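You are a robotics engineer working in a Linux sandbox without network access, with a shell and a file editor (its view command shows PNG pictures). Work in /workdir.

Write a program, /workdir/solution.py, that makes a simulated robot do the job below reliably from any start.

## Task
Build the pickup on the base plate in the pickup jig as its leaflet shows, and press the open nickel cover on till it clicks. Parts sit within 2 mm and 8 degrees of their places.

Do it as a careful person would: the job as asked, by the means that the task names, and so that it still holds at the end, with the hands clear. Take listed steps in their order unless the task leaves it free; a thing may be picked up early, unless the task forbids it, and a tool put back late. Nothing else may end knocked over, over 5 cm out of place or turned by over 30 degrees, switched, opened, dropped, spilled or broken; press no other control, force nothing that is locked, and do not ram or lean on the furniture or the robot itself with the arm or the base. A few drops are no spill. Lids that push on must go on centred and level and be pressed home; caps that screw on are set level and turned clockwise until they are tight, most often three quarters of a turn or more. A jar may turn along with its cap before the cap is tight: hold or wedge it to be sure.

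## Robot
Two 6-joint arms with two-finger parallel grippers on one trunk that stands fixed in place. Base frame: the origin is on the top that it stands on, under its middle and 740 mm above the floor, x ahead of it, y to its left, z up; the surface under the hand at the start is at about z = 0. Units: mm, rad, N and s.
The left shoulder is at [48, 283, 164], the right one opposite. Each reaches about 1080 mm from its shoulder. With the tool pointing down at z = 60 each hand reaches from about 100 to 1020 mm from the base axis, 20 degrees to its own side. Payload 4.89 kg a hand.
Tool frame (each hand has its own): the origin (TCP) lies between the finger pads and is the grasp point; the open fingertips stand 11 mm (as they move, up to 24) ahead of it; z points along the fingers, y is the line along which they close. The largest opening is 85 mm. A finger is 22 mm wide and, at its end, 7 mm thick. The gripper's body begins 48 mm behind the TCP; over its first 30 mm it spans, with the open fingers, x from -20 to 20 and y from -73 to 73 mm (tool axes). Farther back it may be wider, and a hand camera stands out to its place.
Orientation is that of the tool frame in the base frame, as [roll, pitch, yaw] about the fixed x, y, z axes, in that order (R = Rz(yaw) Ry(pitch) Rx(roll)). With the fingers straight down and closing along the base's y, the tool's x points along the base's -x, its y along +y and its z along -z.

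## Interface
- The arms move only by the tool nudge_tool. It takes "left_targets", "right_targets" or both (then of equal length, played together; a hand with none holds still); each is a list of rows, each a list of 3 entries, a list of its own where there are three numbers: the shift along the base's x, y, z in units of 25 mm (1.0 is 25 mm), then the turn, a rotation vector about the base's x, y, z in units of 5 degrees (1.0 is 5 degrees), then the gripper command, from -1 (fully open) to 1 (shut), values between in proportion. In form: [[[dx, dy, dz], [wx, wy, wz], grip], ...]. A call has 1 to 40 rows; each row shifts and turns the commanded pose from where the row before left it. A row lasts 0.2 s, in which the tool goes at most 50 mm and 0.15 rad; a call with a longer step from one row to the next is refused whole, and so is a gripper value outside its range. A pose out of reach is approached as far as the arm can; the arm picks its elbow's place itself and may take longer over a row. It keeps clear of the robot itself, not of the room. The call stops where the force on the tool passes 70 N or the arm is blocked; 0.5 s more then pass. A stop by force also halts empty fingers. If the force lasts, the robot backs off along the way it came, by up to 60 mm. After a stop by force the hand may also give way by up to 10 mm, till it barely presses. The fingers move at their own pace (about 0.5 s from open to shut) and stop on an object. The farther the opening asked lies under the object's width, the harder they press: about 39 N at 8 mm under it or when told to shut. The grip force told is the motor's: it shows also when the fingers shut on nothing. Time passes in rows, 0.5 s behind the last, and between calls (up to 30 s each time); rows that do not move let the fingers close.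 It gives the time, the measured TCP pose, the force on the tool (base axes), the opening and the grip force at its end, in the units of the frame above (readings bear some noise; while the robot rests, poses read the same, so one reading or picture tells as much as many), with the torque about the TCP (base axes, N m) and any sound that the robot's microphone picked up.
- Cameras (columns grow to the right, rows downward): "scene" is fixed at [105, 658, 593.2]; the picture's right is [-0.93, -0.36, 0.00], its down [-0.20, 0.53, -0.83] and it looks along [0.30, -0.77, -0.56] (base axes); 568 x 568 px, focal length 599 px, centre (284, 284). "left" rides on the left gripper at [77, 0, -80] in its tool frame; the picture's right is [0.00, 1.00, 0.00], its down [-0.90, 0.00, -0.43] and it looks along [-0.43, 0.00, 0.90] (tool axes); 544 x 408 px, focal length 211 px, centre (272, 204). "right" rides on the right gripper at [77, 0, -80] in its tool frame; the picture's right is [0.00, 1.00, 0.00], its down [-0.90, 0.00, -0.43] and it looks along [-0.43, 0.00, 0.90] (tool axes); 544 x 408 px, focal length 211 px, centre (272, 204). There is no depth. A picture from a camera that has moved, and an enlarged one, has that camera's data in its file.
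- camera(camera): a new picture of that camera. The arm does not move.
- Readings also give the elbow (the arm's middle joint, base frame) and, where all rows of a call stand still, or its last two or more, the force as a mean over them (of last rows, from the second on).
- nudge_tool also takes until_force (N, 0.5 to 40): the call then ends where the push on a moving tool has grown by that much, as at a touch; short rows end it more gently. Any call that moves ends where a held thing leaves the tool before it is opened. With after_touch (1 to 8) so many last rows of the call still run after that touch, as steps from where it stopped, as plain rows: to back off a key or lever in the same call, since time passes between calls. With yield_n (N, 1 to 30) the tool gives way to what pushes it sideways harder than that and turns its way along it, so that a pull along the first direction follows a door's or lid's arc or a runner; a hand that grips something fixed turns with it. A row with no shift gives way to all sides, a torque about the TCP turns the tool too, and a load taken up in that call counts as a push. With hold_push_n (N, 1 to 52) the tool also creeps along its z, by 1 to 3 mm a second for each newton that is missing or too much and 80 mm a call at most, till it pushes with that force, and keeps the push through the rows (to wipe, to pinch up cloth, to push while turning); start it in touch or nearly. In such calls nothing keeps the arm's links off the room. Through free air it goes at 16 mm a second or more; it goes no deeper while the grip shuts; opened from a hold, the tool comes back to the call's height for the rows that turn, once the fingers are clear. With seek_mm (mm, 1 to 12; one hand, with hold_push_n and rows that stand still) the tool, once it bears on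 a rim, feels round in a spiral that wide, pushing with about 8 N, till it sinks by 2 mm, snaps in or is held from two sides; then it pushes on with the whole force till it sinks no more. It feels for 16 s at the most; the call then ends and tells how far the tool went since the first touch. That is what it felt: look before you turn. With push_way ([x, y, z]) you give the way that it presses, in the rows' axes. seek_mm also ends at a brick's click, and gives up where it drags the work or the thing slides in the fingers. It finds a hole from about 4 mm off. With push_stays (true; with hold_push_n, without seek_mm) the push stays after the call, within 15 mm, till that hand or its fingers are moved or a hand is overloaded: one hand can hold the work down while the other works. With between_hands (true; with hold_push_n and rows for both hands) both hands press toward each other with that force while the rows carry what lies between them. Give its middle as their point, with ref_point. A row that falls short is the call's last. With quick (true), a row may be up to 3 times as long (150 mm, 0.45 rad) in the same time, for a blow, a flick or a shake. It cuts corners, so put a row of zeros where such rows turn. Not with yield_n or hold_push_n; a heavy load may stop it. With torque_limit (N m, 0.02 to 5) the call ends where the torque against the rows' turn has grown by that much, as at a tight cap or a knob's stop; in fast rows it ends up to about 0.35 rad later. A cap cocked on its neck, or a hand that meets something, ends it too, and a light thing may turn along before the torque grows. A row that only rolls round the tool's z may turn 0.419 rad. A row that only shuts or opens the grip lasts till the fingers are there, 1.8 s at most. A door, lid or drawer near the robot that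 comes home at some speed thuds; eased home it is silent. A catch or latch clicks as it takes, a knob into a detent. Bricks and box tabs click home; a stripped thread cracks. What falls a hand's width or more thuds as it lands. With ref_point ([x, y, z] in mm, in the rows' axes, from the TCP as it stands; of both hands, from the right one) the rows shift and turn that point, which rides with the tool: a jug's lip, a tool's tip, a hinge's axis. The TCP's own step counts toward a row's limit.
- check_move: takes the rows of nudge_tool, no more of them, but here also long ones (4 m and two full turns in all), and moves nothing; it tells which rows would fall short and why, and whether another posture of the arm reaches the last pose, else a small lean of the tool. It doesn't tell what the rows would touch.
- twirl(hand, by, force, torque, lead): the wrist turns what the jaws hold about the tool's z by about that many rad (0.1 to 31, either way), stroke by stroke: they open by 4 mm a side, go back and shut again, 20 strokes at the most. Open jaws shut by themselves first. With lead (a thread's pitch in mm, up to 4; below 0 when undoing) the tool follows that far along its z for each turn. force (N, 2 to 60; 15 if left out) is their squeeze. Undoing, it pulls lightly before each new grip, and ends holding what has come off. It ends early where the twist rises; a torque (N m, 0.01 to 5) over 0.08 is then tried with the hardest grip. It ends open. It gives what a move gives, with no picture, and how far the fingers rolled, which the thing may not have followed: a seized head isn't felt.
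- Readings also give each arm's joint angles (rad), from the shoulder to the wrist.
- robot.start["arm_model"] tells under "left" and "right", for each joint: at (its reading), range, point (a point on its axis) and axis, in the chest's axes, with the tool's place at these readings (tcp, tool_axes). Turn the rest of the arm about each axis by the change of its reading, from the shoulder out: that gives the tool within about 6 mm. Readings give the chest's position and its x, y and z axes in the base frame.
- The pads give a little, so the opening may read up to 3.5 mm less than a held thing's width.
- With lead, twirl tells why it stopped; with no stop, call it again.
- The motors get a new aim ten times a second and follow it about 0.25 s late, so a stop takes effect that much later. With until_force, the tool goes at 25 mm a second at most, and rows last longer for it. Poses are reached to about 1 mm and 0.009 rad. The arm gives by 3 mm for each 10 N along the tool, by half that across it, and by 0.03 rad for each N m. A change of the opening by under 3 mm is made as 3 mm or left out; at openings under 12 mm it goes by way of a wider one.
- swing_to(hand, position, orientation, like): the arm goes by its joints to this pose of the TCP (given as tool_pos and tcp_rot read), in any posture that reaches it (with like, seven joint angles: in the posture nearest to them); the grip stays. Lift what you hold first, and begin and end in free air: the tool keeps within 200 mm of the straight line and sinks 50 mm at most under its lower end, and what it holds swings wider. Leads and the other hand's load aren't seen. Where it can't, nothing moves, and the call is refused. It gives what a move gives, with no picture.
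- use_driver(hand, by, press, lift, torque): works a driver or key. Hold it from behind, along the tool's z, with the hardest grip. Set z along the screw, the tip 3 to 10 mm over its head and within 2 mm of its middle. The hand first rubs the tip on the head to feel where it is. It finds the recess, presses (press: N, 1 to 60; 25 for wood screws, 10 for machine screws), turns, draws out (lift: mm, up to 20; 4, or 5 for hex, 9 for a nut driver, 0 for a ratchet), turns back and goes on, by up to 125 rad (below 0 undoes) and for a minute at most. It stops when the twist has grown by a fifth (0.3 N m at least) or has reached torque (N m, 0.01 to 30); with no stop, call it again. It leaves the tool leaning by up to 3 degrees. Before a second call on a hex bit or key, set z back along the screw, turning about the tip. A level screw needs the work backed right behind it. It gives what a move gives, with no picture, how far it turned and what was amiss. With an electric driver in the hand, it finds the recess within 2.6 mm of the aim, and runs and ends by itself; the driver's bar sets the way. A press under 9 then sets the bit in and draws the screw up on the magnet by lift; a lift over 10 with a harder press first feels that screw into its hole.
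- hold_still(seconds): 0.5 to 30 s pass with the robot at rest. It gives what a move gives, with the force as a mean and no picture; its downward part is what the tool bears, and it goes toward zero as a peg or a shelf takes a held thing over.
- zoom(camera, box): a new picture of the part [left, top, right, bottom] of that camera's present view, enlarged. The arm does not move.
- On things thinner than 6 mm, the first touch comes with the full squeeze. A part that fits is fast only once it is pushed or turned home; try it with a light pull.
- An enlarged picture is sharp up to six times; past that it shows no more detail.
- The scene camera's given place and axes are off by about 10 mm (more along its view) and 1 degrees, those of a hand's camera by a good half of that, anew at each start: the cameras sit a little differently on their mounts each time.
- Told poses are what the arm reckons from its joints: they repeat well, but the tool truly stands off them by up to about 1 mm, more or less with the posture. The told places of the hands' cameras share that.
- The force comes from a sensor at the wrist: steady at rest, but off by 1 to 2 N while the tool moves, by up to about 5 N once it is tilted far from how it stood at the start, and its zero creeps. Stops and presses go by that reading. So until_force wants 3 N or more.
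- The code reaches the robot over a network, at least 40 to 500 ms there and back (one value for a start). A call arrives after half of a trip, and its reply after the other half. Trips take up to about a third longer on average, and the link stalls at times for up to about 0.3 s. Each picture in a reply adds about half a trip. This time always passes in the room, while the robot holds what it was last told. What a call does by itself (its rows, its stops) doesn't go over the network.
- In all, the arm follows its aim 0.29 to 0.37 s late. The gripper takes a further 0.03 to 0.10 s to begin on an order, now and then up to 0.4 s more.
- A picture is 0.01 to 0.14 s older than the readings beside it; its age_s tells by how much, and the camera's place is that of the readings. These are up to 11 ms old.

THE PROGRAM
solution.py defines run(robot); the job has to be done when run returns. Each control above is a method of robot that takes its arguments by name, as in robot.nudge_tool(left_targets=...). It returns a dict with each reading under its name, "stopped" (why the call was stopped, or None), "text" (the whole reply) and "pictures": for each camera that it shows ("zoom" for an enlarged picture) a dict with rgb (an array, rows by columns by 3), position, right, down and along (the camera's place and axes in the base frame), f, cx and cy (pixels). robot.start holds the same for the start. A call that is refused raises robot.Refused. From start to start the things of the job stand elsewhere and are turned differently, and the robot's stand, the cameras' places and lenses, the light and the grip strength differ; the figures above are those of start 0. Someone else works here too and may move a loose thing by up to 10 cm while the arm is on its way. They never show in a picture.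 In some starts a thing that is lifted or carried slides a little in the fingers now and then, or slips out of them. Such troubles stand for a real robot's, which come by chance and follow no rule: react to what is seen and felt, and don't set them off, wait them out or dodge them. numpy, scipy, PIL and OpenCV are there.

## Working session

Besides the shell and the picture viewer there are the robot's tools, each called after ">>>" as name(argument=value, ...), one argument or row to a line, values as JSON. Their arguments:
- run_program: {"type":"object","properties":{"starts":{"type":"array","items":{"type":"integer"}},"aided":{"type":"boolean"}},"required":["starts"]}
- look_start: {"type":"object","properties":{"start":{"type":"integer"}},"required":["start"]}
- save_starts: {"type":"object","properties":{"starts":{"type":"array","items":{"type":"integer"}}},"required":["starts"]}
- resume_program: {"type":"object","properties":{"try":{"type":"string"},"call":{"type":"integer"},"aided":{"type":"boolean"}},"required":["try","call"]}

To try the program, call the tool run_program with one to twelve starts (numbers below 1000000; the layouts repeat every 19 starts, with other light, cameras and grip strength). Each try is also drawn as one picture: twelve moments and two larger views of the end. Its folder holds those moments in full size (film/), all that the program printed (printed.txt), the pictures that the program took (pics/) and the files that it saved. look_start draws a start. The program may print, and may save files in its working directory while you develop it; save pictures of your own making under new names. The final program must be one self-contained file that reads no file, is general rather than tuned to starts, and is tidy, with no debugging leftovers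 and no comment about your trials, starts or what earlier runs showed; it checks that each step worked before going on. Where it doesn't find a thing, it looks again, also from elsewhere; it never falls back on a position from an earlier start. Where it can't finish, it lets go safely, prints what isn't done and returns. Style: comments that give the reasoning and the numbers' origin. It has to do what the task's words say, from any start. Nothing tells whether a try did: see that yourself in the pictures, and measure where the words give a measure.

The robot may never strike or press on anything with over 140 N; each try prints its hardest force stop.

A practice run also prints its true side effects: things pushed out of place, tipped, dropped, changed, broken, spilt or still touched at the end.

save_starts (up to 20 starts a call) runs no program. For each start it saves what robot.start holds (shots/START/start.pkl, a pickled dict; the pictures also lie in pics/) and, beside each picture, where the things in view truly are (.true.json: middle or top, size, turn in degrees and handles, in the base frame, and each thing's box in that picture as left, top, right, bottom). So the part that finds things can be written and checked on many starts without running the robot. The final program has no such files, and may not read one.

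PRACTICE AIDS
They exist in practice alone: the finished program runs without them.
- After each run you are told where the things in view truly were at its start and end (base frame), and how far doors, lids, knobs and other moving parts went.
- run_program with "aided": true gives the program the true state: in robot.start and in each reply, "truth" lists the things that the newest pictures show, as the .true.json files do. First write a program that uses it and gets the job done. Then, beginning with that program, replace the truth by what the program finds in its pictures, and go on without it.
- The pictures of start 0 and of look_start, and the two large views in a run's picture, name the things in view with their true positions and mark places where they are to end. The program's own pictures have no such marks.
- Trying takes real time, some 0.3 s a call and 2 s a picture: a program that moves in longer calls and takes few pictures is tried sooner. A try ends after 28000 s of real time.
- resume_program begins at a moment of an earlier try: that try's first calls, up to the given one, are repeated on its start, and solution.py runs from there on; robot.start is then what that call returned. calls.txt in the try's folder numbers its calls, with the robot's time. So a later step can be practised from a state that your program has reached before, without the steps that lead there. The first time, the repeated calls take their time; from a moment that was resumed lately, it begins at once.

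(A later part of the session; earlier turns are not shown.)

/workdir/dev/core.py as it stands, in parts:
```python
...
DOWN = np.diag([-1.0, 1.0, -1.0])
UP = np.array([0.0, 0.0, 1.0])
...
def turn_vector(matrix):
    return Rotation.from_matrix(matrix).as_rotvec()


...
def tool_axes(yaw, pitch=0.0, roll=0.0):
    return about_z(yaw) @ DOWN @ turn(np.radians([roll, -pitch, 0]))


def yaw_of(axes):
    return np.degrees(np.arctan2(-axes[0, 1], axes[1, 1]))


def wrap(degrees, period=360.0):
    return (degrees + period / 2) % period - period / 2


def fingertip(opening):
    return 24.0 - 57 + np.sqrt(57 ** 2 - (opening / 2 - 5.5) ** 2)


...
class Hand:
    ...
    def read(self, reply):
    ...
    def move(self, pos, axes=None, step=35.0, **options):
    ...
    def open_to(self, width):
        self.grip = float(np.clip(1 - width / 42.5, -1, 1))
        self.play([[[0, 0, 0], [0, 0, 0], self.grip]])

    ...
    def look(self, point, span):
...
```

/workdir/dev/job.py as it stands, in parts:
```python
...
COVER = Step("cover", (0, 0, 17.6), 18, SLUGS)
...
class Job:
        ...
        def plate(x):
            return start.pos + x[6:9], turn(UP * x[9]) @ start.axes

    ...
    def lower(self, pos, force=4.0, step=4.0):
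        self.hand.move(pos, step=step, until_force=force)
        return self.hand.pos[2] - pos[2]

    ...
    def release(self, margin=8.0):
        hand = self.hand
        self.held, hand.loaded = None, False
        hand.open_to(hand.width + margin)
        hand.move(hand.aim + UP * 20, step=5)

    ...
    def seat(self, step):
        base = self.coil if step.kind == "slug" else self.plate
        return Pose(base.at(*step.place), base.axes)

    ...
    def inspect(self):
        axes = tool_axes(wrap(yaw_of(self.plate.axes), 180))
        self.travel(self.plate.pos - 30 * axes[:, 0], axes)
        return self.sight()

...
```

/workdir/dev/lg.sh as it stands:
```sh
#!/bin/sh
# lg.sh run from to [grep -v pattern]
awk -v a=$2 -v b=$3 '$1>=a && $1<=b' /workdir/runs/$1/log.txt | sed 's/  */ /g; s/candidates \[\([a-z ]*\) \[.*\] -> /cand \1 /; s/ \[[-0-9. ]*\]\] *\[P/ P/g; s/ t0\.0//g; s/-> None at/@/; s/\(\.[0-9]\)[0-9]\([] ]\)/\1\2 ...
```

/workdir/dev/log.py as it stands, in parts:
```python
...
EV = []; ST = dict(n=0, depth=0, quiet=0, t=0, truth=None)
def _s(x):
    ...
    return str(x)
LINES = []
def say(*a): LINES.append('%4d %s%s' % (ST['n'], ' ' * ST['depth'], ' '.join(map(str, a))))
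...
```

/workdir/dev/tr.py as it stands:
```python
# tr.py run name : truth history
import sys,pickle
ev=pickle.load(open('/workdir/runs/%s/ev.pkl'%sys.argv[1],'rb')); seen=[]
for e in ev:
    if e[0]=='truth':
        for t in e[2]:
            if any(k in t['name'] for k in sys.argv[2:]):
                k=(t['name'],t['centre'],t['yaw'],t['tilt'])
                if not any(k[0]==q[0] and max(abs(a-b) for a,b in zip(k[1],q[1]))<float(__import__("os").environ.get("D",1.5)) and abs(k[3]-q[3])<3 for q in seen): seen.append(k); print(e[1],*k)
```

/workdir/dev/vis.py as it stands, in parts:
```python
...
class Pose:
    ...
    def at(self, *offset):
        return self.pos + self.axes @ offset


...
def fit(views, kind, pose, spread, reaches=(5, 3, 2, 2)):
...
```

```bash
cd /workdir; ls runs/031_start51; dev/lg.sh 031_start51 425 490; echo; tail -n +440 runs/031_start51/calls.txt | head -40 | cut -c1-300
```

```text
calls.txt
ev.pkl
film
film.png
log.txt
pics
printed.txt
solution.py
 427 confirm [cover P(436.5 -266.1 17.4 y8.0 s0.99) [399.1 -214.7 355.3]] -> [cover P(437.0 -265.6 17.4 y8.3 s1.00) V425 True] m0.9 P(437.0 -265.6 17.7 y8.4 t0.3 s1.00)
 428 > grasp [G(0,0,0) P(437.0 -265.6 17.4 y8.3 s1.00)] t=579
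 431 open_to [82.0] @ [437.0 -265.4 95.2] F [0.7 -0.2 0.2] w 82.3 q 0.0 
 432 match cover d[-0.3 -0.3 0.0] s0.9 fit P(436.8 -265.9 17.4 y8.3 s1.00)
 433 lower [[436.8 -265.9 41.5]] -> 0.5 at [437.4 -265.8 42.1] F [0.3 -0.2 0.7] w 82.3 q 0.1 
 434 match cover d[0.0 0.0 0.0] s0.9 fit P(436.8 -265.8 17.4 y8.4 s0.99)
 436 lower [[436.8 -265.8 20.5]] -> 0.7 at [437.3 -265.7 21.3] F [0.4 -0.3 0.4] w 82.3 q 0.0 
 437 open_to [63.0] @ [437.3 -265.7 21.3] F [0.3 -0.4 0.6] w 72.7 q 29.8 
 438 take -> G(0,0,0)
 438 > put [cover(0, 0)] t=596
 442 match cover d[0.3 -0.3 0.0] s0.9 fit P(365.8 -100.2 91.3 y-0.3 t0.5 s0.81)
 443 match plate's near rim d[0.0 0.3 0.0] s0.8 fit P(335.5 -100.3 26.3 y-0.1 s0.87)
 443 match cream coil d[0.0 0.3 0.0] s0.7 fit P(326.7 -100.7 41.3 y0.1 s0.68)
 443 match slug top d[0.3 -0.3 0.0] s0.8 fit P(327.1 -126.0 44.3 y0.1 s0.92)
 443 seated [slug(0, -25.0) V443 0.5] -> True
 443 match slug top d[0.3 -0.3 0.0] s0.7 fit P(327.1 -116.0 44.3 y0.1 s0.76)
 443 seated [slug(0, -15.0) V443 0.5] -> True
 443 match slug top d[0.1 -0.1 0.0] s0.8 fit P(326.9 -105.8 44.3 y0.1 s0.83)
 443 seated [slug(0, -5.0) V443 0.5] -> True
 443 match slug top d[0.4 0.0 0.0] s0.8 fit P(327.2 -95.8 44.3 y0.1 s0.91)
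 443 seated [slug(0, 5.0) V443 0.5] -> True
 443 match slug top d[0.3 0.3 0.0] s0.8 fit P(327.0 -85.5 44.3 y0.1 s0.83)
 443 seated [slug(0, 15.0) V443 0.5] -> True
 443 match slug top d[0.0 0.1 0.0] s0.9 fit P(326.7 -75.6 44.3 y0.1 s0.96)
 443 seated [slug(0, 25.0) V443 0.5] -> True
 445 match cover d[-0.6 0.0 0.0] s0.9 fit P(364.9 -100.2 78.5 y-0.2 t0.3 s0.86)
 446 match plate's near rim d[-0.3 0.0 0.0] s0.8 fit P(335.3 -100.4 26.3 y-0.1 s0.87)
 446 match cream coil d[-0.3 -0.3 0.0] s0.7 fit P(326.4 -100.9 41.3 y0.0 s0.74)
 450 line_up [cover(0, 0)] @ [336.8 -99.7 67.5] F [0.4 -0.7 0.7] w 72.7 q 29.3 
 451 lower [[336.4 -100.0 45.0] 6 0.7] -> 4.0 at [336.4 -100.5 49.1] F [0.1 -0.6 1.9] w 72.7 q 29.7 STOP
 452 lower [[336.4 -100.1 34.6] 28 0.7] -> 7.6 at [336.9 -100.9 42.3] F [-1.1 1.8 20.5] w 72.7 q 30.2 
 453 lower [[336.5 -100.4 27.8] 38 0.7] -> 7.6 at [337.3 -100.9 35.5] F [-3.7 4.8 38.3] w 72.7 q 31.1 
 453 press [cover 47.5] -> False
 456 match cover d[-2.7 -1.2 0.0] s0.1 fit P(361.8 -100.9 77.6 y0.5 t0.4 s0.24)
 456 check_hold [cover] -> False
 456 put -> False
 456 > park [0] t=631
 456 free_spot [0] -> [[[225.3 -100.4 0.3] -58.2] [[225.3 -110.4 0.3] -58.8] [[225.3 -90.4 0.3] -57.7] [[225.3 -80.4 0.3] -57.1] [[225.3 -70.4 0.3] -56.4] [[225.3 -60.4 0.3] -55.8] [[215.3 -
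 457 > set_down [[225.3 -100.4 0.3] R(y-58.3)] t=631
 461 lower [[225.3 -100.4 35.2]] -> -0.2 at [225.1 -100.6 35.0] F [0.4 -0.4 -0.7] w 72.7 q 29.5 
 462 lower [[225.3 -100.4 13.2] 3.0 0.8] -> 10.3 at [225.1 -100.5 23.6] F [0.4 -0.2 1.2] w 72.7 q 30.4 STOP
 463 open_to [80.7] @ [225.0 -100.5 23.6] F [0.5 -0.3 1.0] w 80.9 q 0.0 
 468 match plate's near rim d[1.8 -2.4 0.0] s0.43
 468 match cream coil d[-2.7 2.4 0.0] s0.14
 468 seated [cover(0, 0) V468] -> False
 468 > attempt [cover(0, 0)] t=651
 470 cand cover [[P(224.1 -99.7 31.4 y-56.0 s0.90) [238.2 -99.2 355.8]]]
 474 confirm [cover P(224.1 -99.7 31.4 y-56.0 s0.90) [238.2 -99.2 355.8]] -> [cover P(224.2 -99.4 32.6 y-57.6 t0.4 s0.97) V472 False] m0.9 P(224.2 -99.4 32.6 y-57.6 t0.4 s0.97)
 475 > grasp [G(0,0,0) P(224.2 -99.4 32.6 y-57.6 t0.4 s0.97)] t=658
 478 open_to [82.0] @ [224.2 -100.0 95.4] F [0.9 -0.2 0.3] w 80.9 q 0.1 
 479 match cover d[-0.3 0.9 0.0] s0.9 fit P(224.0 -98.7 32.6 y-57.8 t0.4 s0.88)
 480 lower [[224.0 -98.7 56.8]] -> 0.3 at [223.9 -99.1 57.2] F [0.3 -0.5 0.6] w 80.9 q 0.1 
 481 match cover d[-0.6 0.3 0.0] s0.9 fit P(223.6 -98.3 32.6 y-57.8 t0.4 s0.90)
 483 lower [[223.6 -98.3 33.8]] -> -0.1 at [223.3 -98.7 33.7] F [0.3 -0.3 0.9] w 80.9 q 0.1 
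 484 open_to [63.0] @ [223.3 -98.8 34.1] F [0.9 -0.1 2.1] w 72.7 q 32.1 
 485 take -> G(0,0,0)
 485 > park [0] t=675
 485 free_spot [0] -> [[[225.3 -100.4 0.3] -58.2] [[225.3 -110.4 0.3] -58.8] [[225.3 -90.4 0.3] -57.7] [[225.3 -80.4 0.3] -57.1] [[225.3 -70.4 0.3] -56.4] [[225.3 -60.4 0.3] -55.8] [[215.3 -
 486 > set_down [[225.3 -100.4 0.3] R(y-58.3)] t=675
 490 lower [[225.3 -100.4 35.2]] -> 11.6 at [226.0 -100.6 46.9] F [0.3 -0.4 0.7] w 72.7 q 31.7 STOP

440 598.6 s check_move
441 600.8 s nudge_tool
442 600.9 s zoom
443 601.1 s zoom
444 602.7 s nudge_tool
445 602.8 s zoom
446 603.0 s zoom
447 604.8 s nudge_tool
448 606.5 s nudge_tool
449 607.7 s nudge_tool
450 608.9 s nudge_tool
451 616.1 s nudge_tool
452 621.3 s nudge_tool
453 626.5 s nudge_tool
454 629.5 s nudge_tool
455 631.1 s nudge_tool
456 631.2 s zoom
457 631.6 s check_move
458 632.8 s nudge_tool
459 632.9 s check_move
460 635.5 s nudge_tool
461 639.4 s nudge_tool
462 643.6 s nudge_tool
463 645.2 s nudge_tool
464 647.2 s nudge_tool
465 649.0 s nudge_tool
466 649.1 s check_move
467 651.7 s nudge_tool
468 651.8 s zoom
469 654.2 s nudge_tool
470 654.4 s zoom
471 657.0 s nudge_tool
472 657.1 s zoom
473 658.9 s nudge_tool
474 659.0 s zoom
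475 659.8 s check_move
476 659.9 s check_move
477 662.6 s nudge_tool
478 663.6 s nudge_tool
479 663.7 s zoom
```

```bash
cd /workdir; for s in 40 41 43 44 45 48 49 50 51 52 53 54; do echo == $s; awk '/> put \[cover/{f=1} f' runs/031_start$s/log.txt | grep -E "lower|press|!!" | sed 's/  */ /g' | cut -c1-170 | head -14; done
```

```text
== 40
 475 lower [[336.36 0.80 45.21] 6 0.70] -> 16.59 at [336.20 0.50 61.80] F [0.60 0.20 2.10] w 72.8 q 32.5 STOP
 475 press [cover 47.71] -> False
 483 lower [[336.46 0.97 45.17] 6 0.70] -> 16.23 at [336.60 1.10 61.40] F [0.70 0.00 2.50] w 72.8 q 33.0 STOP
 483 press [cover 47.67] -> False
 492 lower [[336.39 0.78 45.14] 6 0.70] -> 16.96 at [336.20 0.40 62.10] F [0.10 0.10 2.60] w 72.8 q 32.6 STOP
 492 press [cover 47.64] -> False
 500 lower [[336.18 0.88 45.08] 6 0.70] -> 3.62 at [336.40 0.80 48.70] F [0.70 -0.20 1.50] w 72.8 q 32.3 STOP
 501 !! snap None
 501 lower [[336.22 0.87 34.26] 28 0.70] -> 7.74 at [336.80 -0.00 42.00] F [-1.10 2.10 21.40] w 72.8 q 32.5 
 501 press [cover 47.58] -> True
== 41
 503 lower [[284.10 48.20 43.93] 6 0.70] -> 2.77 at [284.00 48.50 46.70] F [0.50 -0.10 0.80] w 72.8 q 30.2 STOP
 504 !! snap None
 504 lower [[284.08 48.26 32.26] 28 0.70] -> 8.44 at [285.30 49.70 40.70] F [-2.00 -1.30 21.30] w 72.8 q 30.6 
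 504 press [cover 46.43] -> True
== 43
 514 lower [[336.19 -100.80 43.62] 6 0.70] -> 3.38 at [336.00 -100.90 47.00] F [1.00 0.60 1.10] w 72.8 q 31.7 STOP
 515 !! snap None
 515 lower [[336.16 -100.82 32.56] 28 0.70] -> 8.04 at [336.90 -100.80 40.60] F [-0.90 5.80 20.60] w 72.8 q 31.4 
 515 press [cover 46.12] -> True
== 44
 482 lower [[335.09 -0.45 43.39] 6 0.70] -> 5.41 at [335.40 -0.50 48.80] F [0.10 -0.90 -0.30] w 72.9 q 29.0 STOP
 483 !! snap None
 483 lower [[335.15 -0.46 34.36] 28 0.70] -> 7.14 at [335.80 -0.70 41.50] F [-0.70 2.40 19.60] w 72.9 q 29.4 
 483 press [cover 45.89] -> True
 501 lower [[335.11 -1.06 67.66]] -> 0.04 at [335.10 -0.90 67.70] F [0.10 -0.10 0.60] w 81.6 q 0.0 
 504 lower [[335.18 -1.00 44.66]] -> 0.04 at [335.40 -1.10 44.70] F [-0.20 -0.40 0.40] w 81.6 q 0.0 
 511 lower [[227.71 -1.89 34.66]] -> -0.36 at [227.10 -1.90 34.30] F [0.10 -0.10 -1.00] w 72.9 q 30.1 
 512 lower [[227.71 -1.89 12.66] 3.00 0.80] -> 19.84 at [227.40 -2.20 32.50] F [0.20 -0.20 0.10] w 72.9 q 30.5 STOP
 530 lower [[227.12 -1.36 56.27]] -> 0.03 at [227.50 -1.80 56.30] F [0.40 -0.40 0.60] w 81.6 q 0.1 
 533 lower [[227.25 -1.23 33.27]] -> -0.47 at [227.30 -1.20 32.80] F [-0.10 -0.20 0.60] w 81.6 q 0.0 
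 540 lower [[439.33 -4.69 34.66]] -> -0.86 at [439.50 -5.20 33.80] F [0.00 -0.40 -1.10] w 72.9 q 30.5 
 541 lower [[439.33 -4.69 12.66] 3.00 0.80] -> 20.54 at [439.40 -5.00 33.20] F [0.10 -0.20 0.40] w 72.9 q 30.7 STOP
 559 lower [[439.62 -5.01 55.54]] -> -0.24 at [439.60 -5.30 55.30] F [0.00 -0.40 0.50] w 81.6 q 0.0 
 562 lower [[439.76 -5.06 32.54]] -> -1.14 at [440.00 -5.00 31.40] F [0.40 -0.30 0.20] w 81.6 q 0.1 
== 45
 498 lower [[284.60 -48.88 44.76] 6 0.70] -> 4.34 at [284.90 -49.20 49.10] F [-0.10 0.10 2.00] w 72.9 q 29.8 STOP
 499 !! snap None
 499 lower [[284.66 -48.95 34.66] 28 0.70] -> 7.24 at [285.30 -49.50 41.90] F [-1.00 3.40 21.20] w 72.9 q 31.2 
 499 press [cover 47.26] -> True
== 48
 547 lower [[334.00 0.05 43.91] 6 0.70] -> 3.69 at [334.60 0.00 47.60] F [0.20 0.50 0.90] w 72.8 q 29.4 STOP
 548 !! snap None
 548 lower [[334.16 0.04 33.16] 28 0.70] -> 7.74 at [335.20 -0.30 40.90] F [-1.30 2.60 21.30] w 72.8 q 29.7 
 548 press [cover 46.41] -> True
 566 lower [[334.61 -0.55 67.57]] -> -0.37 at [333.80 -0.10 67.20] F [-0.20 0.40 0.30] w 81.6 q 0.1 
 569 lower [[334.38 -0.41 44.57]] -> -0.37 at [334.40 -0.70 44.20] F [-0.40 0.20 0.10] w 81.6 q 0.1 
 576 lower [[224.94 30.84 34.49]] -> -0.29 at [225.40 30.90 34.20] F [-0.70 0.60 -1.40] w 72.8 q 32.5 
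 577 lower [[224.94 30.84 12.49] 3.00 0.80] -> 20.21 at [225.50 30.60 32.70] F [-0.60 0.10 0.20] w 72.8 q 32.3 STOP
 595 lower [[226.31 30.51 55.25]] -> 0.25 at [226.40 30.30 55.50] F [-0.20 0.30 -0.10] w 81.6 q 0.2 
 598 lower [[226.44 30.54 32.25]] -> 0.05 at [226.80 30.00 32.30] F [-0.40 -0.10 0.10] w 81.6 q 0.0 
 605 lower [[226.03 34.11 34.49]] -> -0.39 at [226.10 34.10 34.10] F [-0.50 0.60 -0.90] w 72.8 q 32.2 
 606 lower [[226.03 34.11 12.49] 3.00 0.80] -> 20.21 at [226.30 34.00 32.70] F [0.00 0.20 0.40] w 72.8 q 32.4 STOP
 624 lower [[226.28 34.47 55.11]] -> -0.11 at [226.80 33.30 55.00] F [0.10 0.80 0.60] w 81.6 q 0.0 
 627 lower [[226.46 34.55 32.11]] -> -0.91 at [226.40 34.50 31.20] F [-0.50 0.50 0.60] w 81.6 q 0.0 
== 49
 560 lower [[334.79 -0.79 44.42] 6 0.70] -> 3.58 at [334.80 -1.10 48.00] F [0.90 0.20 2.00] w 72.8 q 32.1 STOP
 561 !! snap None
 561 lower [[334.80 -0.85 33.56] 28 0.70] -> 7.74 at [335.40 -0.80 41.30] F [-1.60 6.00 22.90] w 72.8 q 31.9 
 561 press [cover 46.92] -> True
 579 lower [[334.57 -0.86 68.06]] -> 0.24 at [333.80 -0.20 68.30] F [1.00 0.10 1.40] w 81.6 q 0.1 
 582 lower [[334.08 -0.97 45.06]] -> 0.64 at [334.10 -0.80 45.70] F [0.50 0.10 0.50] w 81.6 q 0.1 
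 589 lower [[447.71 -0.17 35.24]] -> -0.04 at [447.90 -0.60 35.20] F [0.80 0.10 -0.80] w 72.8 q 29.3 
 590 lower [[447.71 -0.17 13.24] 3.00 0.80] -> 19.96 at [448.20 -0.50 33.20] F [0.80 0.10 1.20] w 72.8 q 29.8 STOP
 608 lower [[447.56 -0.64 56.37]] -> -0.27 at [447.90 0.10 56.10] F [0.70 0.60 1.00] w 81.6 q 0.2 
 611 lower [[448.21 -0.40 33.37]] -> 0.03 at [448.60 -0.10 33.40] F [0.60 0.60 1.00] w 81.6 q 0.0 
 618 lower [[447.71 -0.17 35.24]] -> -0.34 at [448.10 -0.00 34.90] F [0.60 0.50 -0.40] w 72.8 q 32.8 
 619 lower [[447.71 -0.17 13.24] 3.00 0.80] -> 20.16 at [448.20 -0.10 33.40] F [1.00 0.20 1.10] w 72.8 q 33.1 STOP
 637 lower [[447.71 -0.12 55.56]] -> 0.34 at [447.70 -0.50 55.90] F [0.30 0.70 1.10] w 81.6 q 0.0 
 640 lower [[447.66 -0.15 32.56]] -> -0.26 at [447.60 -0.90 32.30] F [0.60 1.00 1.30] w 81.6 q 0.1 
== 50
 742 lower [[336.48 1.25 44.16] 6 0.70] -> 3.74 at [336.80 1.40 47.90] F [0.30 -0.90 1.60] w 72.8 q 31.7 STOP
 743 !! snap None
 743 lower [[336.54 1.28 33.46] 28 0.70] -> 7.24 at [337.20 0.90 40.70] F [-4.20 3.40 21.10] w 72.8 q 31.7 
 743 press [cover 46.66] -> True
== 51
 451 lower [[336.49 -100.08 45.04] 6 0.70] -> 4.06 at [336.40 -100.50 49.10] F [0.10 -0.60 1.90] w 72.7 q 29.7 STOP
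 452 lower [[336.48 -100.16 34.66] 28 0.70] -> 7.64 at [336.90 -100.90 42.30] F [-1.10 1.80 20.50] w 72.7 q 30.2 
 453 lower [[336.56 -100.46 27.86] 38 0.70] -> 7.64 at [337.30 -100.90 35.50] F [-3.70 4.80 38.30] w 72.7 q 31.1 
 453 press [cover 47.54] -> False
 461 lower [[225.30 -100.45 35.24]] -> -0.24 at [225.10 -100.60 35.00] F [0.40 -0.40 -0.70] w 72.7 q 29.5 
 462 lower [[225.30 -100.45 13.24] 3.00 0.80] -> 10.36 at [225.10 -100.50 23.60] F [0.40 -0.20 1.20] w 72.7 q 30.4 STOP
 480 lower [[224.07 -98.74 56.82]] -> 0.38 at [223.90 -99.10 57.20] F [0.30 -0.50 0.60] w 80.9 q 0.1 
 483 lower [[223.68 -98.38 33.82]] -> -0.12 at [223.30 -98.70 33.70] F [0.30 -0.30 0.90] w 80.9 q 0.1 
 490 lower [[225.30 -100.45 35.24]] -> 11.66 at [226.00 -100.60 46.90] F [0.30 -0.40 0.70] w 72.7 q 31.7 STOP
 581 !! left hand would fall short: row 6, 7 (row 6: joint 3 at its end (1 is at the shoulder); short by 10.0 mm and 0.052 rad; no clear posture reaches the last pose fro
 582 !! left hand would fall short: row 6, 7 (row 6: joint 3 at its end (1 is at the shoulder); short by 19.0 mm and 0.105 rad; no clear posture reaches the last pose fro
 583 !! left hand would fall short: row 6, 7 (row 6: joint 3 at its end (1 is at the shoulder); short by 28.0 mm and 0.14 rad; no clear posture reaches the last pose from
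 584 !! left hand would fall short: row 6, 7 (row 6: joint 3 at its end (1 is at the shoulder); short by 36.0 mm and 0.175 rad; no clear posture reaches the last pose fro
 585 !! left hand would fall short: row 6, 7 (row 6: joint 3 at its end (1 is at the shoulder); short by 45.0 mm and 0.227 rad; no clear posture reaches the last pose fro
== 52
 685 lower [[335.76 -1.47 44.91] 6 0.70] -> 4.09 at [335.10 -1.60 49.00] F [0.70 -0.60 0.90] w 72.9 q 30.6 STOP
 686 lower [[335.54 -1.49 34.56] 28 0.70] -> 7.34 at [336.30 -1.80 41.90] F [0.90 2.50 20.50] w 72.9 q 30.6 
 687 lower [[335.86 -1.56 27.46] 38 0.70] -> 9.74 at [336.50 -1.50 37.20] F [-5.40 5.70 46.20] w 73.1 q 31.7 
 687 press [cover 47.41] -> False
 695 lower [[445.82 -1.21 35.26]] -> -0.26 at [445.80 -1.70 35.00] F [0.60 -0.60 -1.10] w 72.9 q 30.1 
 696 lower [[445.82 -1.21 13.26] 3.00 0.80] -> 16.44 at [445.80 -1.40 29.70] F [0.00 0.20 -0.70] w 72.9 q 30.5 STOP
 714 lower [[445.64 -0.71 56.37]] -> -0.67 at [445.70 -0.90 55.70] F [-0.10 0.30 0.10] w 81.7 q 0.0 
 717 lower [[445.86 -0.81 33.37]] -> -0.27 at [446.40 -1.50 33.10] F [1.30 -0.50 -0.40] w 81.7 q 0.0 
 724 lower [[445.82 -1.21 35.32]] -> -0.62 at [446.00 -1.30 34.70] F [0.10 -0.10 -0.20] w 72.9 q 29.2 
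 725 lower [[445.82 -1.21 13.32] 3.00 0.80] -> 20.28 at [446.00 -1.60 33.60] F [0.10 0.00 0.80] w 72.9 q 29.7 STOP
 743 lower [[444.70 -0.37 56.70]] -> 0.60 at [445.00 -0.30 57.30] F [0.70 -0.50 -0.30] w 81.7 q 0.0 
 746 lower [[444.98 -0.37 33.70]] -> -0.20 at [445.70 0.00 33.50] F [0.40 0.20 -0.50] w 81.7 q 0.0 
 753 lower [[445.82 -1.21 35.32]] -> -0.32 at [445.80 -1.40 35.00] F [0.20 -0.50 -0.10] w 72.9 q 32.8 
 754 lower [[445.82 -1.21 13.32] 3.00 0.80] -> 20.38 at [446.00 -1.40 33.70] F [0.80 -0.20 0.40] w 72.9 q 33.0 STOP
== 53
 545 lower [[225.62 -10.12 35.48]] -> -0.48 at [225.80 -9.80 35.00] F [-0.70 -0.20 -1.70] w 72.7 q 26.4 
 546 lower [[225.62 -10.12 13.48] 3.00 0.80] -> 9.82 at [225.60 -10.00 23.30] F [-1.10 -0.90 0.00] w 72.7 q 26.8 STOP
 564 lower [[228.10 -13.93 41.80]] -> -0.10 at [228.80 -13.40 41.70] F [-1.30 -1.00 -0.90] w 80.9 q 0.0 
 567 lower [[228.01 -13.96 20.80]] -> -0.20 at [228.30 -13.50 20.60] F [-0.90 -0.40 -0.60] w 80.9 q 0.1 
 583 lower [[336.49 1.01 44.64] 6 0.70] -> 4.26 at [336.80 0.80 48.90] F [-1.30 -1.00 0.20] w 72.7 q 28.7 STOP
 584 !! snap None
 584 lower [[336.55 0.97 34.46] 28 0.70] -> 7.84 at [337.10 0.40 42.30] F [-2.40 1.20 19.90] w 73.2 q 29.0 
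 584 press [cover 47.14] -> True
== 54
 503 lower [[336.62 -0.56 44.96] 6 0.70] -> 16.14 at [337.00 -0.10 61.10] F [0.10 0.00 1.10] w 72.8 q 28.2 STOP
 503 press [cover 47.46] -> False
 513 lower [[336.15 -0.97 44.94] 6 0.70] -> 3.26 at [336.40 -0.90 48.20] F [-0.20 -0.40 1.00] w 72.8 q 28.6 STOP
 514 !! snap None
 514 lower [[336.20 -0.95 33.76] 28 0.70] -> 7.84 at [337.00 -0.80 41.60] F [-1.90 2.90 20.70] w 72.8 q 28.4 
 514 press [cover 47.44] -> True
```

```bash
cd /workdir; cat runs/031_start51/printed.txt | tail -20 | cut -c1-400; D=0.1 python dev/tr.py 031_start51 cover plate | head -20; cat dev/off.py | head -40
```

```text
Stopped: no cover was found. Not fitted: cover.
 calls 2436 t 3678.8 retries 28
1 open nickel cover [436.0, -266.0, 9.0] 98.0 0
1 pickup base plate [341.0, -113.0, 24.0] -90.0 0
54 cover plate [320.0, -620.0, 66.0] -90.0 0
438 open nickel cover [436.0, -266.0, 17.0] 98.0 0
439 open nickel cover [436.0, -266.0, 82.0] 98.0 0
441 open nickel cover [365.0, -100.0, 82.0] 90.0 0
443 open nickel cover [365.0, -101.0, 82.0] 90.0 0
444 open nickel cover [365.0, -100.0, 69.0] 90.0 0
447 open nickel cover [336.0, -100.0, 61.0] 90.0 0
448 open nickel cover [336.0, -100.0, 55.0] 90.0 0
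451 open nickel cover [335.0, -101.0, 36.0] 90.0 2
451 pickup base plate [341.0, -114.0, 24.0] -90.0 0
452 open nickel cover [336.0, -101.0, 35.0] 90.0 1
453 open nickel cover [336.0, -101.0, 36.0] 91.0 0
454 open nickel cover [334.0, -101.0, 65.0] 91.0 2
454 pickup base plate [340.0, -114.0, 54.0] -90.0 2
455 open nickel cover [364.0, -100.0, 82.0] 91.0 0
455 pickup base plate [370.0, -113.0, 70.0] -90.0 0
458 open nickel cover [364.0, -100.0, 95.0] 91.0 0
458 pickup base plate [370.0, -113.0, 84.0] -90.0 0
# offline helpers
import pickle,glob,sys,time,json
exec(open('/workdir/dev/core.py').read()); exec(open('/workdir/dev/vis.py').read())
np.set_printoptions(precision=2,suppress=True,linewidth=200)
def sheet(ims,nc,out='/workdir/pics/a.png',sc=1):
    h=max(i.shape[0] for i in ims);w=max(i.shape[1] for i in ims); W=np.zeros((h*((len(ims)+nc-1)//nc),w*nc,3),np.uint8)
    for k,i in enumerate(ims): W[h*(k//nc):h*(k//nc)+i.shape[0],w*(k%nc):w*(k%nc)+i.shape[1]]=i
    cv2.imwrite(out,cv2.resize(W,None,fx=sc,fy=sc,interpolation=cv2.INTER_AREA)[...,::-1])
def draw(v,E,sc=1,text='',im=None,col=(0,255,255)):
    im=cv2.resize(v.rgb,None,fx=sc,fy=sc,interpolation=cv2.INTER_CUBIC).copy() if im is None else im
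    if E is not None:
      for u in v.project(E[:,:3]): cv2.circle(im,tuple(np.round(np.clip(((u+.5)*sc-.5),-999,9999)*8).astype(int)),7,col,-1,cv2.LINE_AA,3)
    cv2.putText(im,text,(4,16),0,.55,(0,255,0),1,cv2.LINE_AA); return im
def load(pat='runs/01[45]*/log.pkl'):
    M=pickle.load(open('/workdir/dev/mounts.pkl','rb'))
    for d in sorted(glob.glob(pat)):
        D=pickle.load(open(d,'rb')); D['m']=M[d][:6]; D['zb']=M[d][8]; D['s']=int(d.split('start')[1].split('/')[0]); yield D
NAMES={'magnet':'bar magnet','spacer':'maple spacer','black coil':'black screw coil','cream coil':'cream slug coil','cover':'open nickel cover','slug':'pole slug'}
def truth(D,k):
    S=[]
    for t in D['truth']:
        if t['name']==NAMES[k] and all(np.linalg.norm(np.subtract(t['centre'],q['centre']))>5 for q in S): S.append(t)
    return S
def show(v,kind,p,sc=1,text='',im=None,col=(0,255,255)): return draw(v,placed(EDGES[kind](p.axes.T@(v.eye-p.pos)),p.pos,p.axes),sc,text,im,col)
class Run:
    def __init__(s,d):
        s.d='/workdir/runs/'+d; s.ev=pickle.load(open(s.d+'/ev.pkl','rb')); s.meta={e[1]:e[2] for e in s.ev if e[0]=='view'}
        s.log=open(s.d+'/log.txt').read().split('\n')
    def view(s,n):
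        f=sorted((f for f in glob.glob(s.d+'/pics/*.png') if '/000_' not in f),key=lambda f:int(f.split('/')[-1].split('_')[0]))[sorted(s.meta).index(n)-len(s.meta)]; m=s.meta[n]
        v=View(dict(m,rgb=cv2.imread(f)[...,::-1].copy()),m['mount']); v.tool=m['tool']; v.n=n; return v
    def pic(s,n,marks=True):
        v=s.view(n); im=draw(v,None,1,'%s:%d'%(s.d.split('/')[-1],n))
        for e in s.ev:
            if marks and e[0]=='fit' and n in e[1] and e[2] in EDGES: show(v,e[2],Pose(e[3],e[4]),1,'',im)
        return im
```

```bash
cd /workdir; cat > /tmp/exp1.py <<'E'
def exp(job):
    h=job.hand; r=h.robot
    def tell(tag):
        rep=r.zoom(camera=h.side, box=[200,150,344,258])
        T=[(t['name'],t['centre'],t['yaw'],t['tilt']) for t in rep.get('truth',[]) if 'cover' in t['name'] or 'plate' in t['name']]
        v=h.look(job.plate.at(0,0,17),105)
        p=fit([v],'cover',job.seat(COVER),[1,1,2,0.03,0.03,0.03],(8,5,3,2))
        say(tag,'pos',h.pos,'F',h.force,'heard',h.heard,'stop',h.stopped,T,'inner',(p.pos-h.pos)@h.axes, np.degrees(turn_vector(h.axes.T@p.axes@DOWN.T)), p.score)
    tell('start')
    job.lower([*h.aim[:2],45.04],6,0.7)
    tell('touch')
    for k in range(10):
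        rep=r.nudge_tool(**{h.side+'_targets':[[[0,0,-0.7/25],[0,0,0],h.grip]]*3+[[[0,0,0],[0,0,0],h.grip]]*2})
        h.read(rep); 
        if k==0 or h.heard: say(rep['text'])
        tell('step%d'%k)
        if h.heard: break
    h.aim=h.pos
E
python dev/res.py 031_start51 450 /tmp/exp1.py
```

```text
(no output)
```

>>> resume_program(
  try="031_start51",
  call=450,
  aided=true,
)

```text
start 51: the program ran to its end; ended at 610 s after 3 calls; force stops 0; side effects: hb cover is still touched; picture: runs/032_start51/film.png
truly, at the start (base frame, mm): bar magnet middle [310.0, 42.0, 16.0], turned -94.0 degrees; maple spacer middle [278.0, 50.0, 16.0], turned -90.0 degrees; maple spacer middle [362.0, 50.0, 16.0], turned -90.0 degrees; cream slug coil middle [440.0, -26.0, 6.0], turned -123.0 degrees; black screw coil middle [199.0, -197.0, 6.0], turned 85.0 degrees; pole slug middle [423.0, -199.0, 7.0], turned -180.0 degrees; pole slug middle [429.0, 97.0, 7.0], turned -114.0 degrees; pole slug middle [401.0, -106.0, 7.0], turned 96.0 degrees; pole slug middle [238.0, -179.0, 7.0], turned 41.0 degrees; pole slug middle [493.0, 53.0, 7.0], turned -53.0 degrees; pole slug middle [394.0, -30.0, 7.0], turned 11.0 degrees; open nickel cover middle [436.0, -266.0, 9.0], turned 98.0 degrees; pickup leaflet middle [629.0, -100.0, 133.0], turned -90.0 degrees; brass tuner washer middle [400.0, 240.0, 15.0], turned -90.0 degrees; brass tuner washer middle [400.0, 280.0, 15.0], turned -90.0 degrees; brass tuner washer middle [400.0, 320.0, 15.0], turned -90.0 degrees
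truly, at the end (base frame, mm): maple spacer middle [323.0, -101.0, 28.0], turned -91.0 degrees; cream slug coil middle [327.0, -101.0, 35.0], turned -90.0 degrees; black screw coil middle [345.0, -101.0, 35.0], turned 90.0 degrees; pole slug middle [326.0, -106.0, 38.0], turned -180.0 degrees; pole slug middle [326.0, -76.0, 38.0], turned 97.0 degrees; open nickel cover middle [336.0, -100.0, 55.0], turned 90.0 degrees; pickup base plate middle [341.0, -113.0, 24.0], turned -90.0 degrees; pickup leaflet middle [629.0, -100.0, 133.0], turned -90.0 degrees; ukulele tuner middle [319.0, 218.0, 21.0], turned -90.0 degrees; brass tuner washer middle [400.0, 240.0, 15.0], turned -90.0 degrees; ukulele tuner middle [319.0, 268.0, 21.0], turned -90.0 degrees; tuner nut middle [250.0, 268.0, 3.0], turned -90.0 degrees; brass tuner washer middle [400.0, 280.0, 15.0], turned -90.0 degrees; ukulele tuner middle [319.0, 318.0, 21.0], turned -90.0 degrees; brass tuner washer middle [400.0, 320.0, 15.0], turned -90.0 degrees; tuner nut middle [250.0, 318.0, 3.0], turned -90.0 degrees
nt call last):
  File "solution.py", line 1076, in run
    with contextlib.redirect_stdout(out): _run(Spy(robot))
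                                          ~~~~^^^^^^^^^^^^
  File "solution.py", line 982, in run
    job.build()
    ~~~~~~~~~^^
  File "solution.py", line 1100, in exp
    tell('start')
    ~~~~^^^^^^^^^
  File "solution.py", line 1098, in tell
    p=fit([v],'cover',job.seat(COVER),[1,1,2,0.03,0.03,0.03],(8,5,3,2))
  File "solution.py", line 1054, in fit
    if LINES[-1].endswith(ST.get('m', '#')): LINES[-1] += ' fit ' + _s(r)
       ~~~~~^^^^
IndexError: list index out of range
 calls 3 t 610.0 retries 0
```

```bash
cd /workdir; sed -i "s/^LINES = \[\]/LINES = ['   0 begin']/" dev/log.py; python dev/res.py 031_start51 450 /tmp/exp1.py
```

```text
(no output)
```

>>> resume_program(
  try="031_start51",
  call=450,
  aided=true,
)

```text
start 51: the program ran to its end; ended at 639 s after 36 calls; force stops 0; side effects: hb base is still touched; hb cover is still touched; picture: runs/033_start51/film.png
truly, at the start (base frame, mm): bar magnet middle [310.0, 42.0, 16.0], turned -94.0 degrees; maple spacer middle [278.0, 50.0, 16.0], turned -90.0 degrees; maple spacer middle [362.0, 50.0, 16.0], turned -90.0 degrees; cream slug coil middle [440.0, -26.0, 6.0], turned -123.0 degrees; black screw coil middle [199.0, -197.0, 6.0], turned 85.0 degrees; pole slug middle [423.0, -199.0, 7.0], turned -180.0 degrees; pole slug middle [429.0, 97.0, 7.0], turned -114.0 degrees; pole slug middle [401.0, -106.0, 7.0], turned 96.0 degrees; pole slug middle [238.0, -179.0, 7.0], turned 41.0 degrees; pole slug middle [493.0, 53.0, 7.0], turned -53.0 degrees; pole slug middle [394.0, -30.0, 7.0], turned 11.0 degrees; open nickel cover middle [436.0, -266.0, 9.0], turned 98.0 degrees; pickup leaflet middle [629.0, -100.0, 133.0], turned -90.0 degrees; brass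 tuner washer middle [400.0, 240.0, 15.0], turned -90.0 degrees; brass tuner washer middle [400.0, 280.0, 15.0], turned -90.0 degrees; brass tuner washer middle [400.0, 320.0, 15.0], turned -90.0 degrees
truly, at the end (base frame, mm): maple spacer middle [323.0, -101.0, 28.0], turned -91.0 degrees; cream slug coil middle [327.0, -102.0, 35.0], turned -90.0 degrees; black screw coil middle [345.0, -101.0, 35.0], turned 90.0 degrees; pole slug middle [327.0, -106.0, 38.0], turned -180.0 degrees; pole slug middle [327.0, -96.0, 38.0], turned -113.0 degrees; pole slug middle [327.0, -76.0, 38.0], turned 97.0 degrees; pole slug middle [327.0, -126.0, 38.0], turned 42.0 degrees; pole slug middle [327.0, -86.0, 38.0], turned -52.0 degrees; pole slug middle [327.0, -116.0, 38.0], turned 12.0 degrees; open nickel cover middle [336.0, -101.0, 35.0], turned 91.0 degrees; pickup base plate middle [341.0, -114.0, 24.0], turned -90.0 degrees; pickup leaflet middle [629.0, -100.0, 133.0], turned -90.0 degrees; tuner nut middle [250.0, 268.0, 3.0], turned -90.0 degrees; tuner nut middle [250.0, 318.0, 3.0], turned -90.0 degrees
    return _binary_erosion(input, structure, iterations, mask,
                           output, border_value, origin, 0, brute_force, axes)
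    raise RuntimeError('structure and input must have same dimensionality')
RuntimeError: structure and input must have same dimensionality
 calls 36 t 638.5 retries 1
```

```bash
cd /workdir; grep -v " fit cover" runs/033_start51/log.txt | cut -c1-420
```

```text
   0 begin
   3 start pos [ 336.8 -100.    67.5] F [ 0.3 -0.5  0.3] heard  stop None [('open nickel cover', [336.0, -100.0, 55.0], 90.0, 2), ('pickup base plate', [341.0, -113.0, 24.0], -90.0, 0)] inner [ 0.49  0.2  23.45] [-1.68  0.19  0.03] 0.35770806670188904
   4 lower [[336.80 -100.00 45.04] 6 0.70] -> 3.96 at [336.40 -100.50 49.00] F [0.30 -0.50 2.10] w 72.7 q 30.0 STOP
   6 touch pos [ 336.4 -100.5   49. ] F [ 0.3 -0.5  2.1] heard  stop stopped in row 33 (left hand): the force on the tool changed by as much as was asked; the commanded pose now lies on the row's line, as far along as the tool got [('open nickel cover', [335.0, -101.0, 36.0], 90.0, 2), ('pickup base plate', [341.0, -114.0, 24.0], -90.0, 0)] inner [-0.1   0.05  4.52] [-0.09 -0.74  0.34] 0.8129311203956604
   7 time: 619.6
left_tool_pos: [336.5, -100.5, 48.7]
left_tcp_rot: [-3.119, -0.017, -3.14]
left_wrist_force: [-0.2, -0.1, 5.3]
left_mean force: [-0.48, 0.06, 5.16]
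left_ft_torque: [0.18, 0.1, 0.03]
left_gripper_width: 72.7
left_gripper_force: 29.9
left_joint angles: [0.841, 0.431, 0.0, 1.866, 2.302, 1.541, 0.843]
left_elbow: [172.9, 282.9, 550.1]
right_tool_pos: [-188.9, -850.2, 399.7]
right_tcp_rot: [-3.138, 0.002, 1.576]
right_wrist_force: [-0.1, -0.2, 0.0]
right_mean force: [0.04, -0.18, 0.18]
right_ft_torque: [0.03, -0.03, 0.01]
right_gripper_width: 85.2
right_gripper_force: 0.1
right_joint angles: [-2.367, -0.024, 0.0, 1.461, 1.44, 1.573, -0.801]
right_elbow: [72.8, -418.1, 589.1]
left joints allow a turn about the tool's z of: [3.84, -2.094]
chest position: [-0.1, -0.0, 164.0]
chest axes: [[1.0, 0.0, 0.0001], [0.0, 1.0, 0.0], [-0.0001, 0.0, 1.0]]
   9 step0 pos [ 336.5 -100.5   48.7] F [-0.2 -0.1  5.3] heard  stop None [('open nickel cover', [336.0, -101.0, 36.0], 90.0, 1), ('pickup base plate', [341.0, -114.0, 24.0], -90.0, 0)] inner [-0.03 -0.02  4.49] [-0.02 -0.67  0.38] 0.8249550461769104
  12 step1 pos [ 336.6 -100.7   48.2] F [ 0.4 -0.2  9.3] heard  stop None [('open nickel cover', [336.0, -101.0, 36.0], 90.0, 1), ('pickup base plate', [341.0, -114.0, 24.0], -90.0, 0)] inner [0.02 0.46 4.08] [-0.   -0.82  0.4 ] 0.8335548043251038
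  15 step2 pos [ 336.7 -100.9   47.8] F [-0.5  1.  14.3] heard  stop None [('open nickel cover', [336.0, -101.0, 35.0], 90.0, 1), ('pickup base plate', [341.0, -114.0, 24.0], -90.0, 0)] inner [0.12 0.37 4.08] [-0.14 -0.83  0.32] 0.8009207248687744
  18 step3 pos [ 336.7 -100.9   47.6] F [-0.8  1.7 16.7] heard  stop None [('open nickel cover', [336.0, -101.0, 35.0], 90.0, 1), ('pickup base plate', [341.0, -114.0, 24.0], -90.0, 0)] inner [0.15 0.29 4.25] [-0.26 -0.85  0.26] 0.8326701521873474
  21 step4 pos [ 336.8 -100.7   45.9] F [-0.7  1.9 19.1] heard  stop None [('open nickel cover', [336.0, -101.0, 35.0], 90.0, 1), ('pickup base plate', [341.0, -114.0, 24.0], -90.0, 0)] inner [ 0.36 -0.18  2.58] [-0.22 -0.62  0.13] 0.8323304057121277
  24 step5 pos [ 336.7 -100.8   44.6] F [-1.   2.4 20.6] heard  stop None [('open nickel cover', [336.0, -101.0, 35.0], 90.0, 1), ('pickup base plate', [341.0, -114.0, 24.0], -90.0, 0)] inner [0.2  0.02 1.34] [-0.52 -0.52 -0.11] 0.8343485593795776
  27 step6 pos [ 337.  -100.9   41.5] F [-0.4  1.7 19.6] heard  stop None [('open nickel cover', [336.0, -101.0, 35.0], 91.0, 1), ('pickup base plate', [341.0, -114.0, 24.0], -90.0, 0)] inner [ 0.4   0.14 -1.89] [-0.17 -0.53 -0.13] 0.8162041306495667
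  30 step7 pos [ 337.1 -100.9   41.1] F [-1.5  2.4 22.7] heard  stop None [('open nickel cover', [336.0, -101.0, 35.0], 91.0, 1), ('pickup base plate', [341.0, -114.0, 24.0], -90.0, 0)] inner [ 0.4   0.08 -2.26] [-0.17 -0.22 -0.16] 0.8488371968269348
  33 step8 pos [ 337.1 -101.1   40.5] F [-2.5  2.9 26.6] heard  stop None [('open nickel cover', [336.0, -101.0, 35.0], 91.0, 1), ('pickup base plate', [341.0, -114.0, 24.0], -90.0, 0)] inner [ 0.43 -0.04 -2.52] [ 0.   -0.12 -0.1 ] 0.8430232405662537
  36 step9 pos [ 337.2 -101.2   40. ] F [-3.4  3.1 30.4] heard  stop None [('open nickel cover', [336.0, -101.0, 35.0], 91.0, 1), ('pickup base plate', [341.0, -114.0, 24.0], -90.0, 0)] inner [ 0.59  0.52 -3.21] [ 0.28 -0.02 -0.13] 0.8464829325675964
  36 > park [0] t=638
  36  X park RuntimeError('structure and input must have same dimensionality')
  36 END t=638 Traceback (most recent call last):
  File "solution.py", line 1076, in run
    with contextlib.redirect_stdout(out): _run(Spy(robot))
                                          ~~~~^^^^^^^^^^^^
  File "solution.py", line 985, in run
    job.stand_clear()
    ~~~~~~~~~~~~~~~^^
  File "solution.py", line 971, in stand_clear
    self.park(0)
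    ~~~~~~~~~^^^
  File "solution.py", line 1031, in g
    try: r = f(s, *a, **k)
             ~^^^^^^^^^^^^
  File "solution.py", line 809, in park
    for spot, yaw in self.free_spot(0)[:20]:
                     ~~~~~~~~~~~~~~^^^
  File "solution.py", line 1031, in g
    try: r = f(s, *a, **k)
             ~^^^^^^^^^^^^
  File "solution.py", line 713, in free_spot
    busy = ndimage.binary_opening(busy, np.ones((2, 2)))
    tmp = binary_erosion(input, structure, iterations, mask, None,
                         border_value, origin, brute_force, axes=axes)
    return _binary_erosion(input, structure, iterations, mask,
                           output, border_value, origin, 0, brute_force, axes)
    raise RuntimeError('structure and input must have same dimensionality')
RuntimeError: structure and input must have same dimensionality
 mount [ 0.97  0.28  5.13  4.95  4.94 -0.64] P(335.30 -100.45 26.31 y-0.1 t0.0 s0.00)
```

```bash
cd /workdir; cat > /tmp/exp1.py <<'E'
def exp(job):
    h=job.hand; r=h.robot
    def tell(tag):
        v=h.look(job.plate.at(0,0,17),105)
        T=[(t['centre'],t['yaw'],t['tilt']) for t in EV[-2][2] if 'nickel cover' in t['name'] or 'base plate' in t['name']]
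        p=fit([v],'cover',job.seat(COVER),[1,1,2,0.03,0.03,0.03],(8,5,3,2))
        say(tag,'pos',h.pos,'F',h.force,'w',h.width,'heard',h.heard,T,_s(p))
    job.lower([*h.aim[:2],45.04],6,0.7)
    job.release()
    tell('released')
    axes=tool_axes(wrap(yaw_of(job.plate.axes),180))
    h.open_to(62)
    top=job.seat(COVER).pos+UP*fingertip(h.width)
    h.move(top+UP*8,axes,step=5)
    tell('above')
    job.lower(top-UP*3,4,0.7)
    say('top',top)
    tell('touch')
    for k in range(9):
        rep=r.nudge_tool(**{h.side+'_targets':[[[0,0,-0.7/25],[0,0,0],h.grip]]*2+[[[0,0,0],[0,0,0],h.grip]]*2})
        h.read(rep); 
        say(rep['left_ft_torque'])
        tell('step%d'%k)
    r.nudge_tool(**{h.side+'_targets':[[[0,0,5/25],[0,0,0],h.grip]]*8})
    h.read(r.hold_still(seconds=0.5)); h.aim=h.pos
    v=job.inspect(); tell('end')
    say(job.plate.pos)
E
python dev/res.py 031_start51 450 /tmp/exp1.py
```

```text
(no output)
```

>>> resume_program(
  try="031_start51",
  call=450,
  aided=true,
)

```text
start 51: the program ran to its end; ended at 652 s after 36 calls; force stops 0; side effects: none; picture: runs/034_start51/film.png
truly, at the start (base frame, mm): bar magnet middle [310.0, 42.0, 16.0], turned -94.0 degrees; maple spacer middle [278.0, 50.0, 16.0], turned -90.0 degrees; maple spacer middle [362.0, 50.0, 16.0], turned -90.0 degrees; cream slug coil middle [440.0, -26.0, 6.0], turned -123.0 degrees; black screw coil middle [199.0, -197.0, 6.0], turned 85.0 degrees; pole slug middle [423.0, -199.0, 7.0], turned -180.0 degrees; pole slug middle [429.0, 97.0, 7.0], turned -114.0 degrees; pole slug middle [401.0, -106.0, 7.0], turned 96.0 degrees; pole slug middle [238.0, -179.0, 7.0], turned 41.0 degrees; pole slug middle [493.0, 53.0, 7.0],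 turned -53.0 degrees; pole slug middle [394.0, -30.0, 7.0], turned 11.0 degrees; open nickel cover middle [436.0, -266.0, 9.0], turned 98.0 degrees; pickup leaflet middle [629.0, -100.0, 133.0], turned -90.0 degrees; brass tuner washer middle [400.0, 240.0, 15.0], turned -90.0 degrees; brass tuner washer middle [400.0, 280.0, 15.0], turned -90.0 degrees; brass tuner washer middle [400.0, 320.0, 15.0], turned -90.0 degrees
truly, at the end (base frame, mm): maple spacer middle [323.0, -101.0, 28.0], turned -90.0 degrees; cream slug coil middle [327.0, -101.0, 35.0], turned -90.0 degrees; black screw coil middle [345.0, -101.0, 35.0], turned 90.0 degrees; pole slug middle [327.0, -106.0, 38.0], turned -180.0 degrees; pole slug middle [327.0, -96.0, 38.0], turned -113.0 degrees; pole slug middle [326.0, -76.0, 38.0], turned 97.0 degrees; pole slug middle [327.0, -126.0, 38.0], turned 42.0 degrees; pole slug middle [327.0, -86.0, 38.0], turned -52.0 degrees; pole slug middle [327.0, -116.0, 38.0], turned 12.0 degrees; open nickel cover middle [335.0, -101.0, 35.0], turned 90.0 degrees; pickup base plate middle [341.0, -114.0, 24.0], turned -90.0 degrees; pickup leaflet middle [629.0, -100.0, 133.0], turned -90.0 degrees; tuner nut middle [250.0, 268.0, 3.0], turned -90.0 degrees
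 calls 36 t 651.7 retries 0
```

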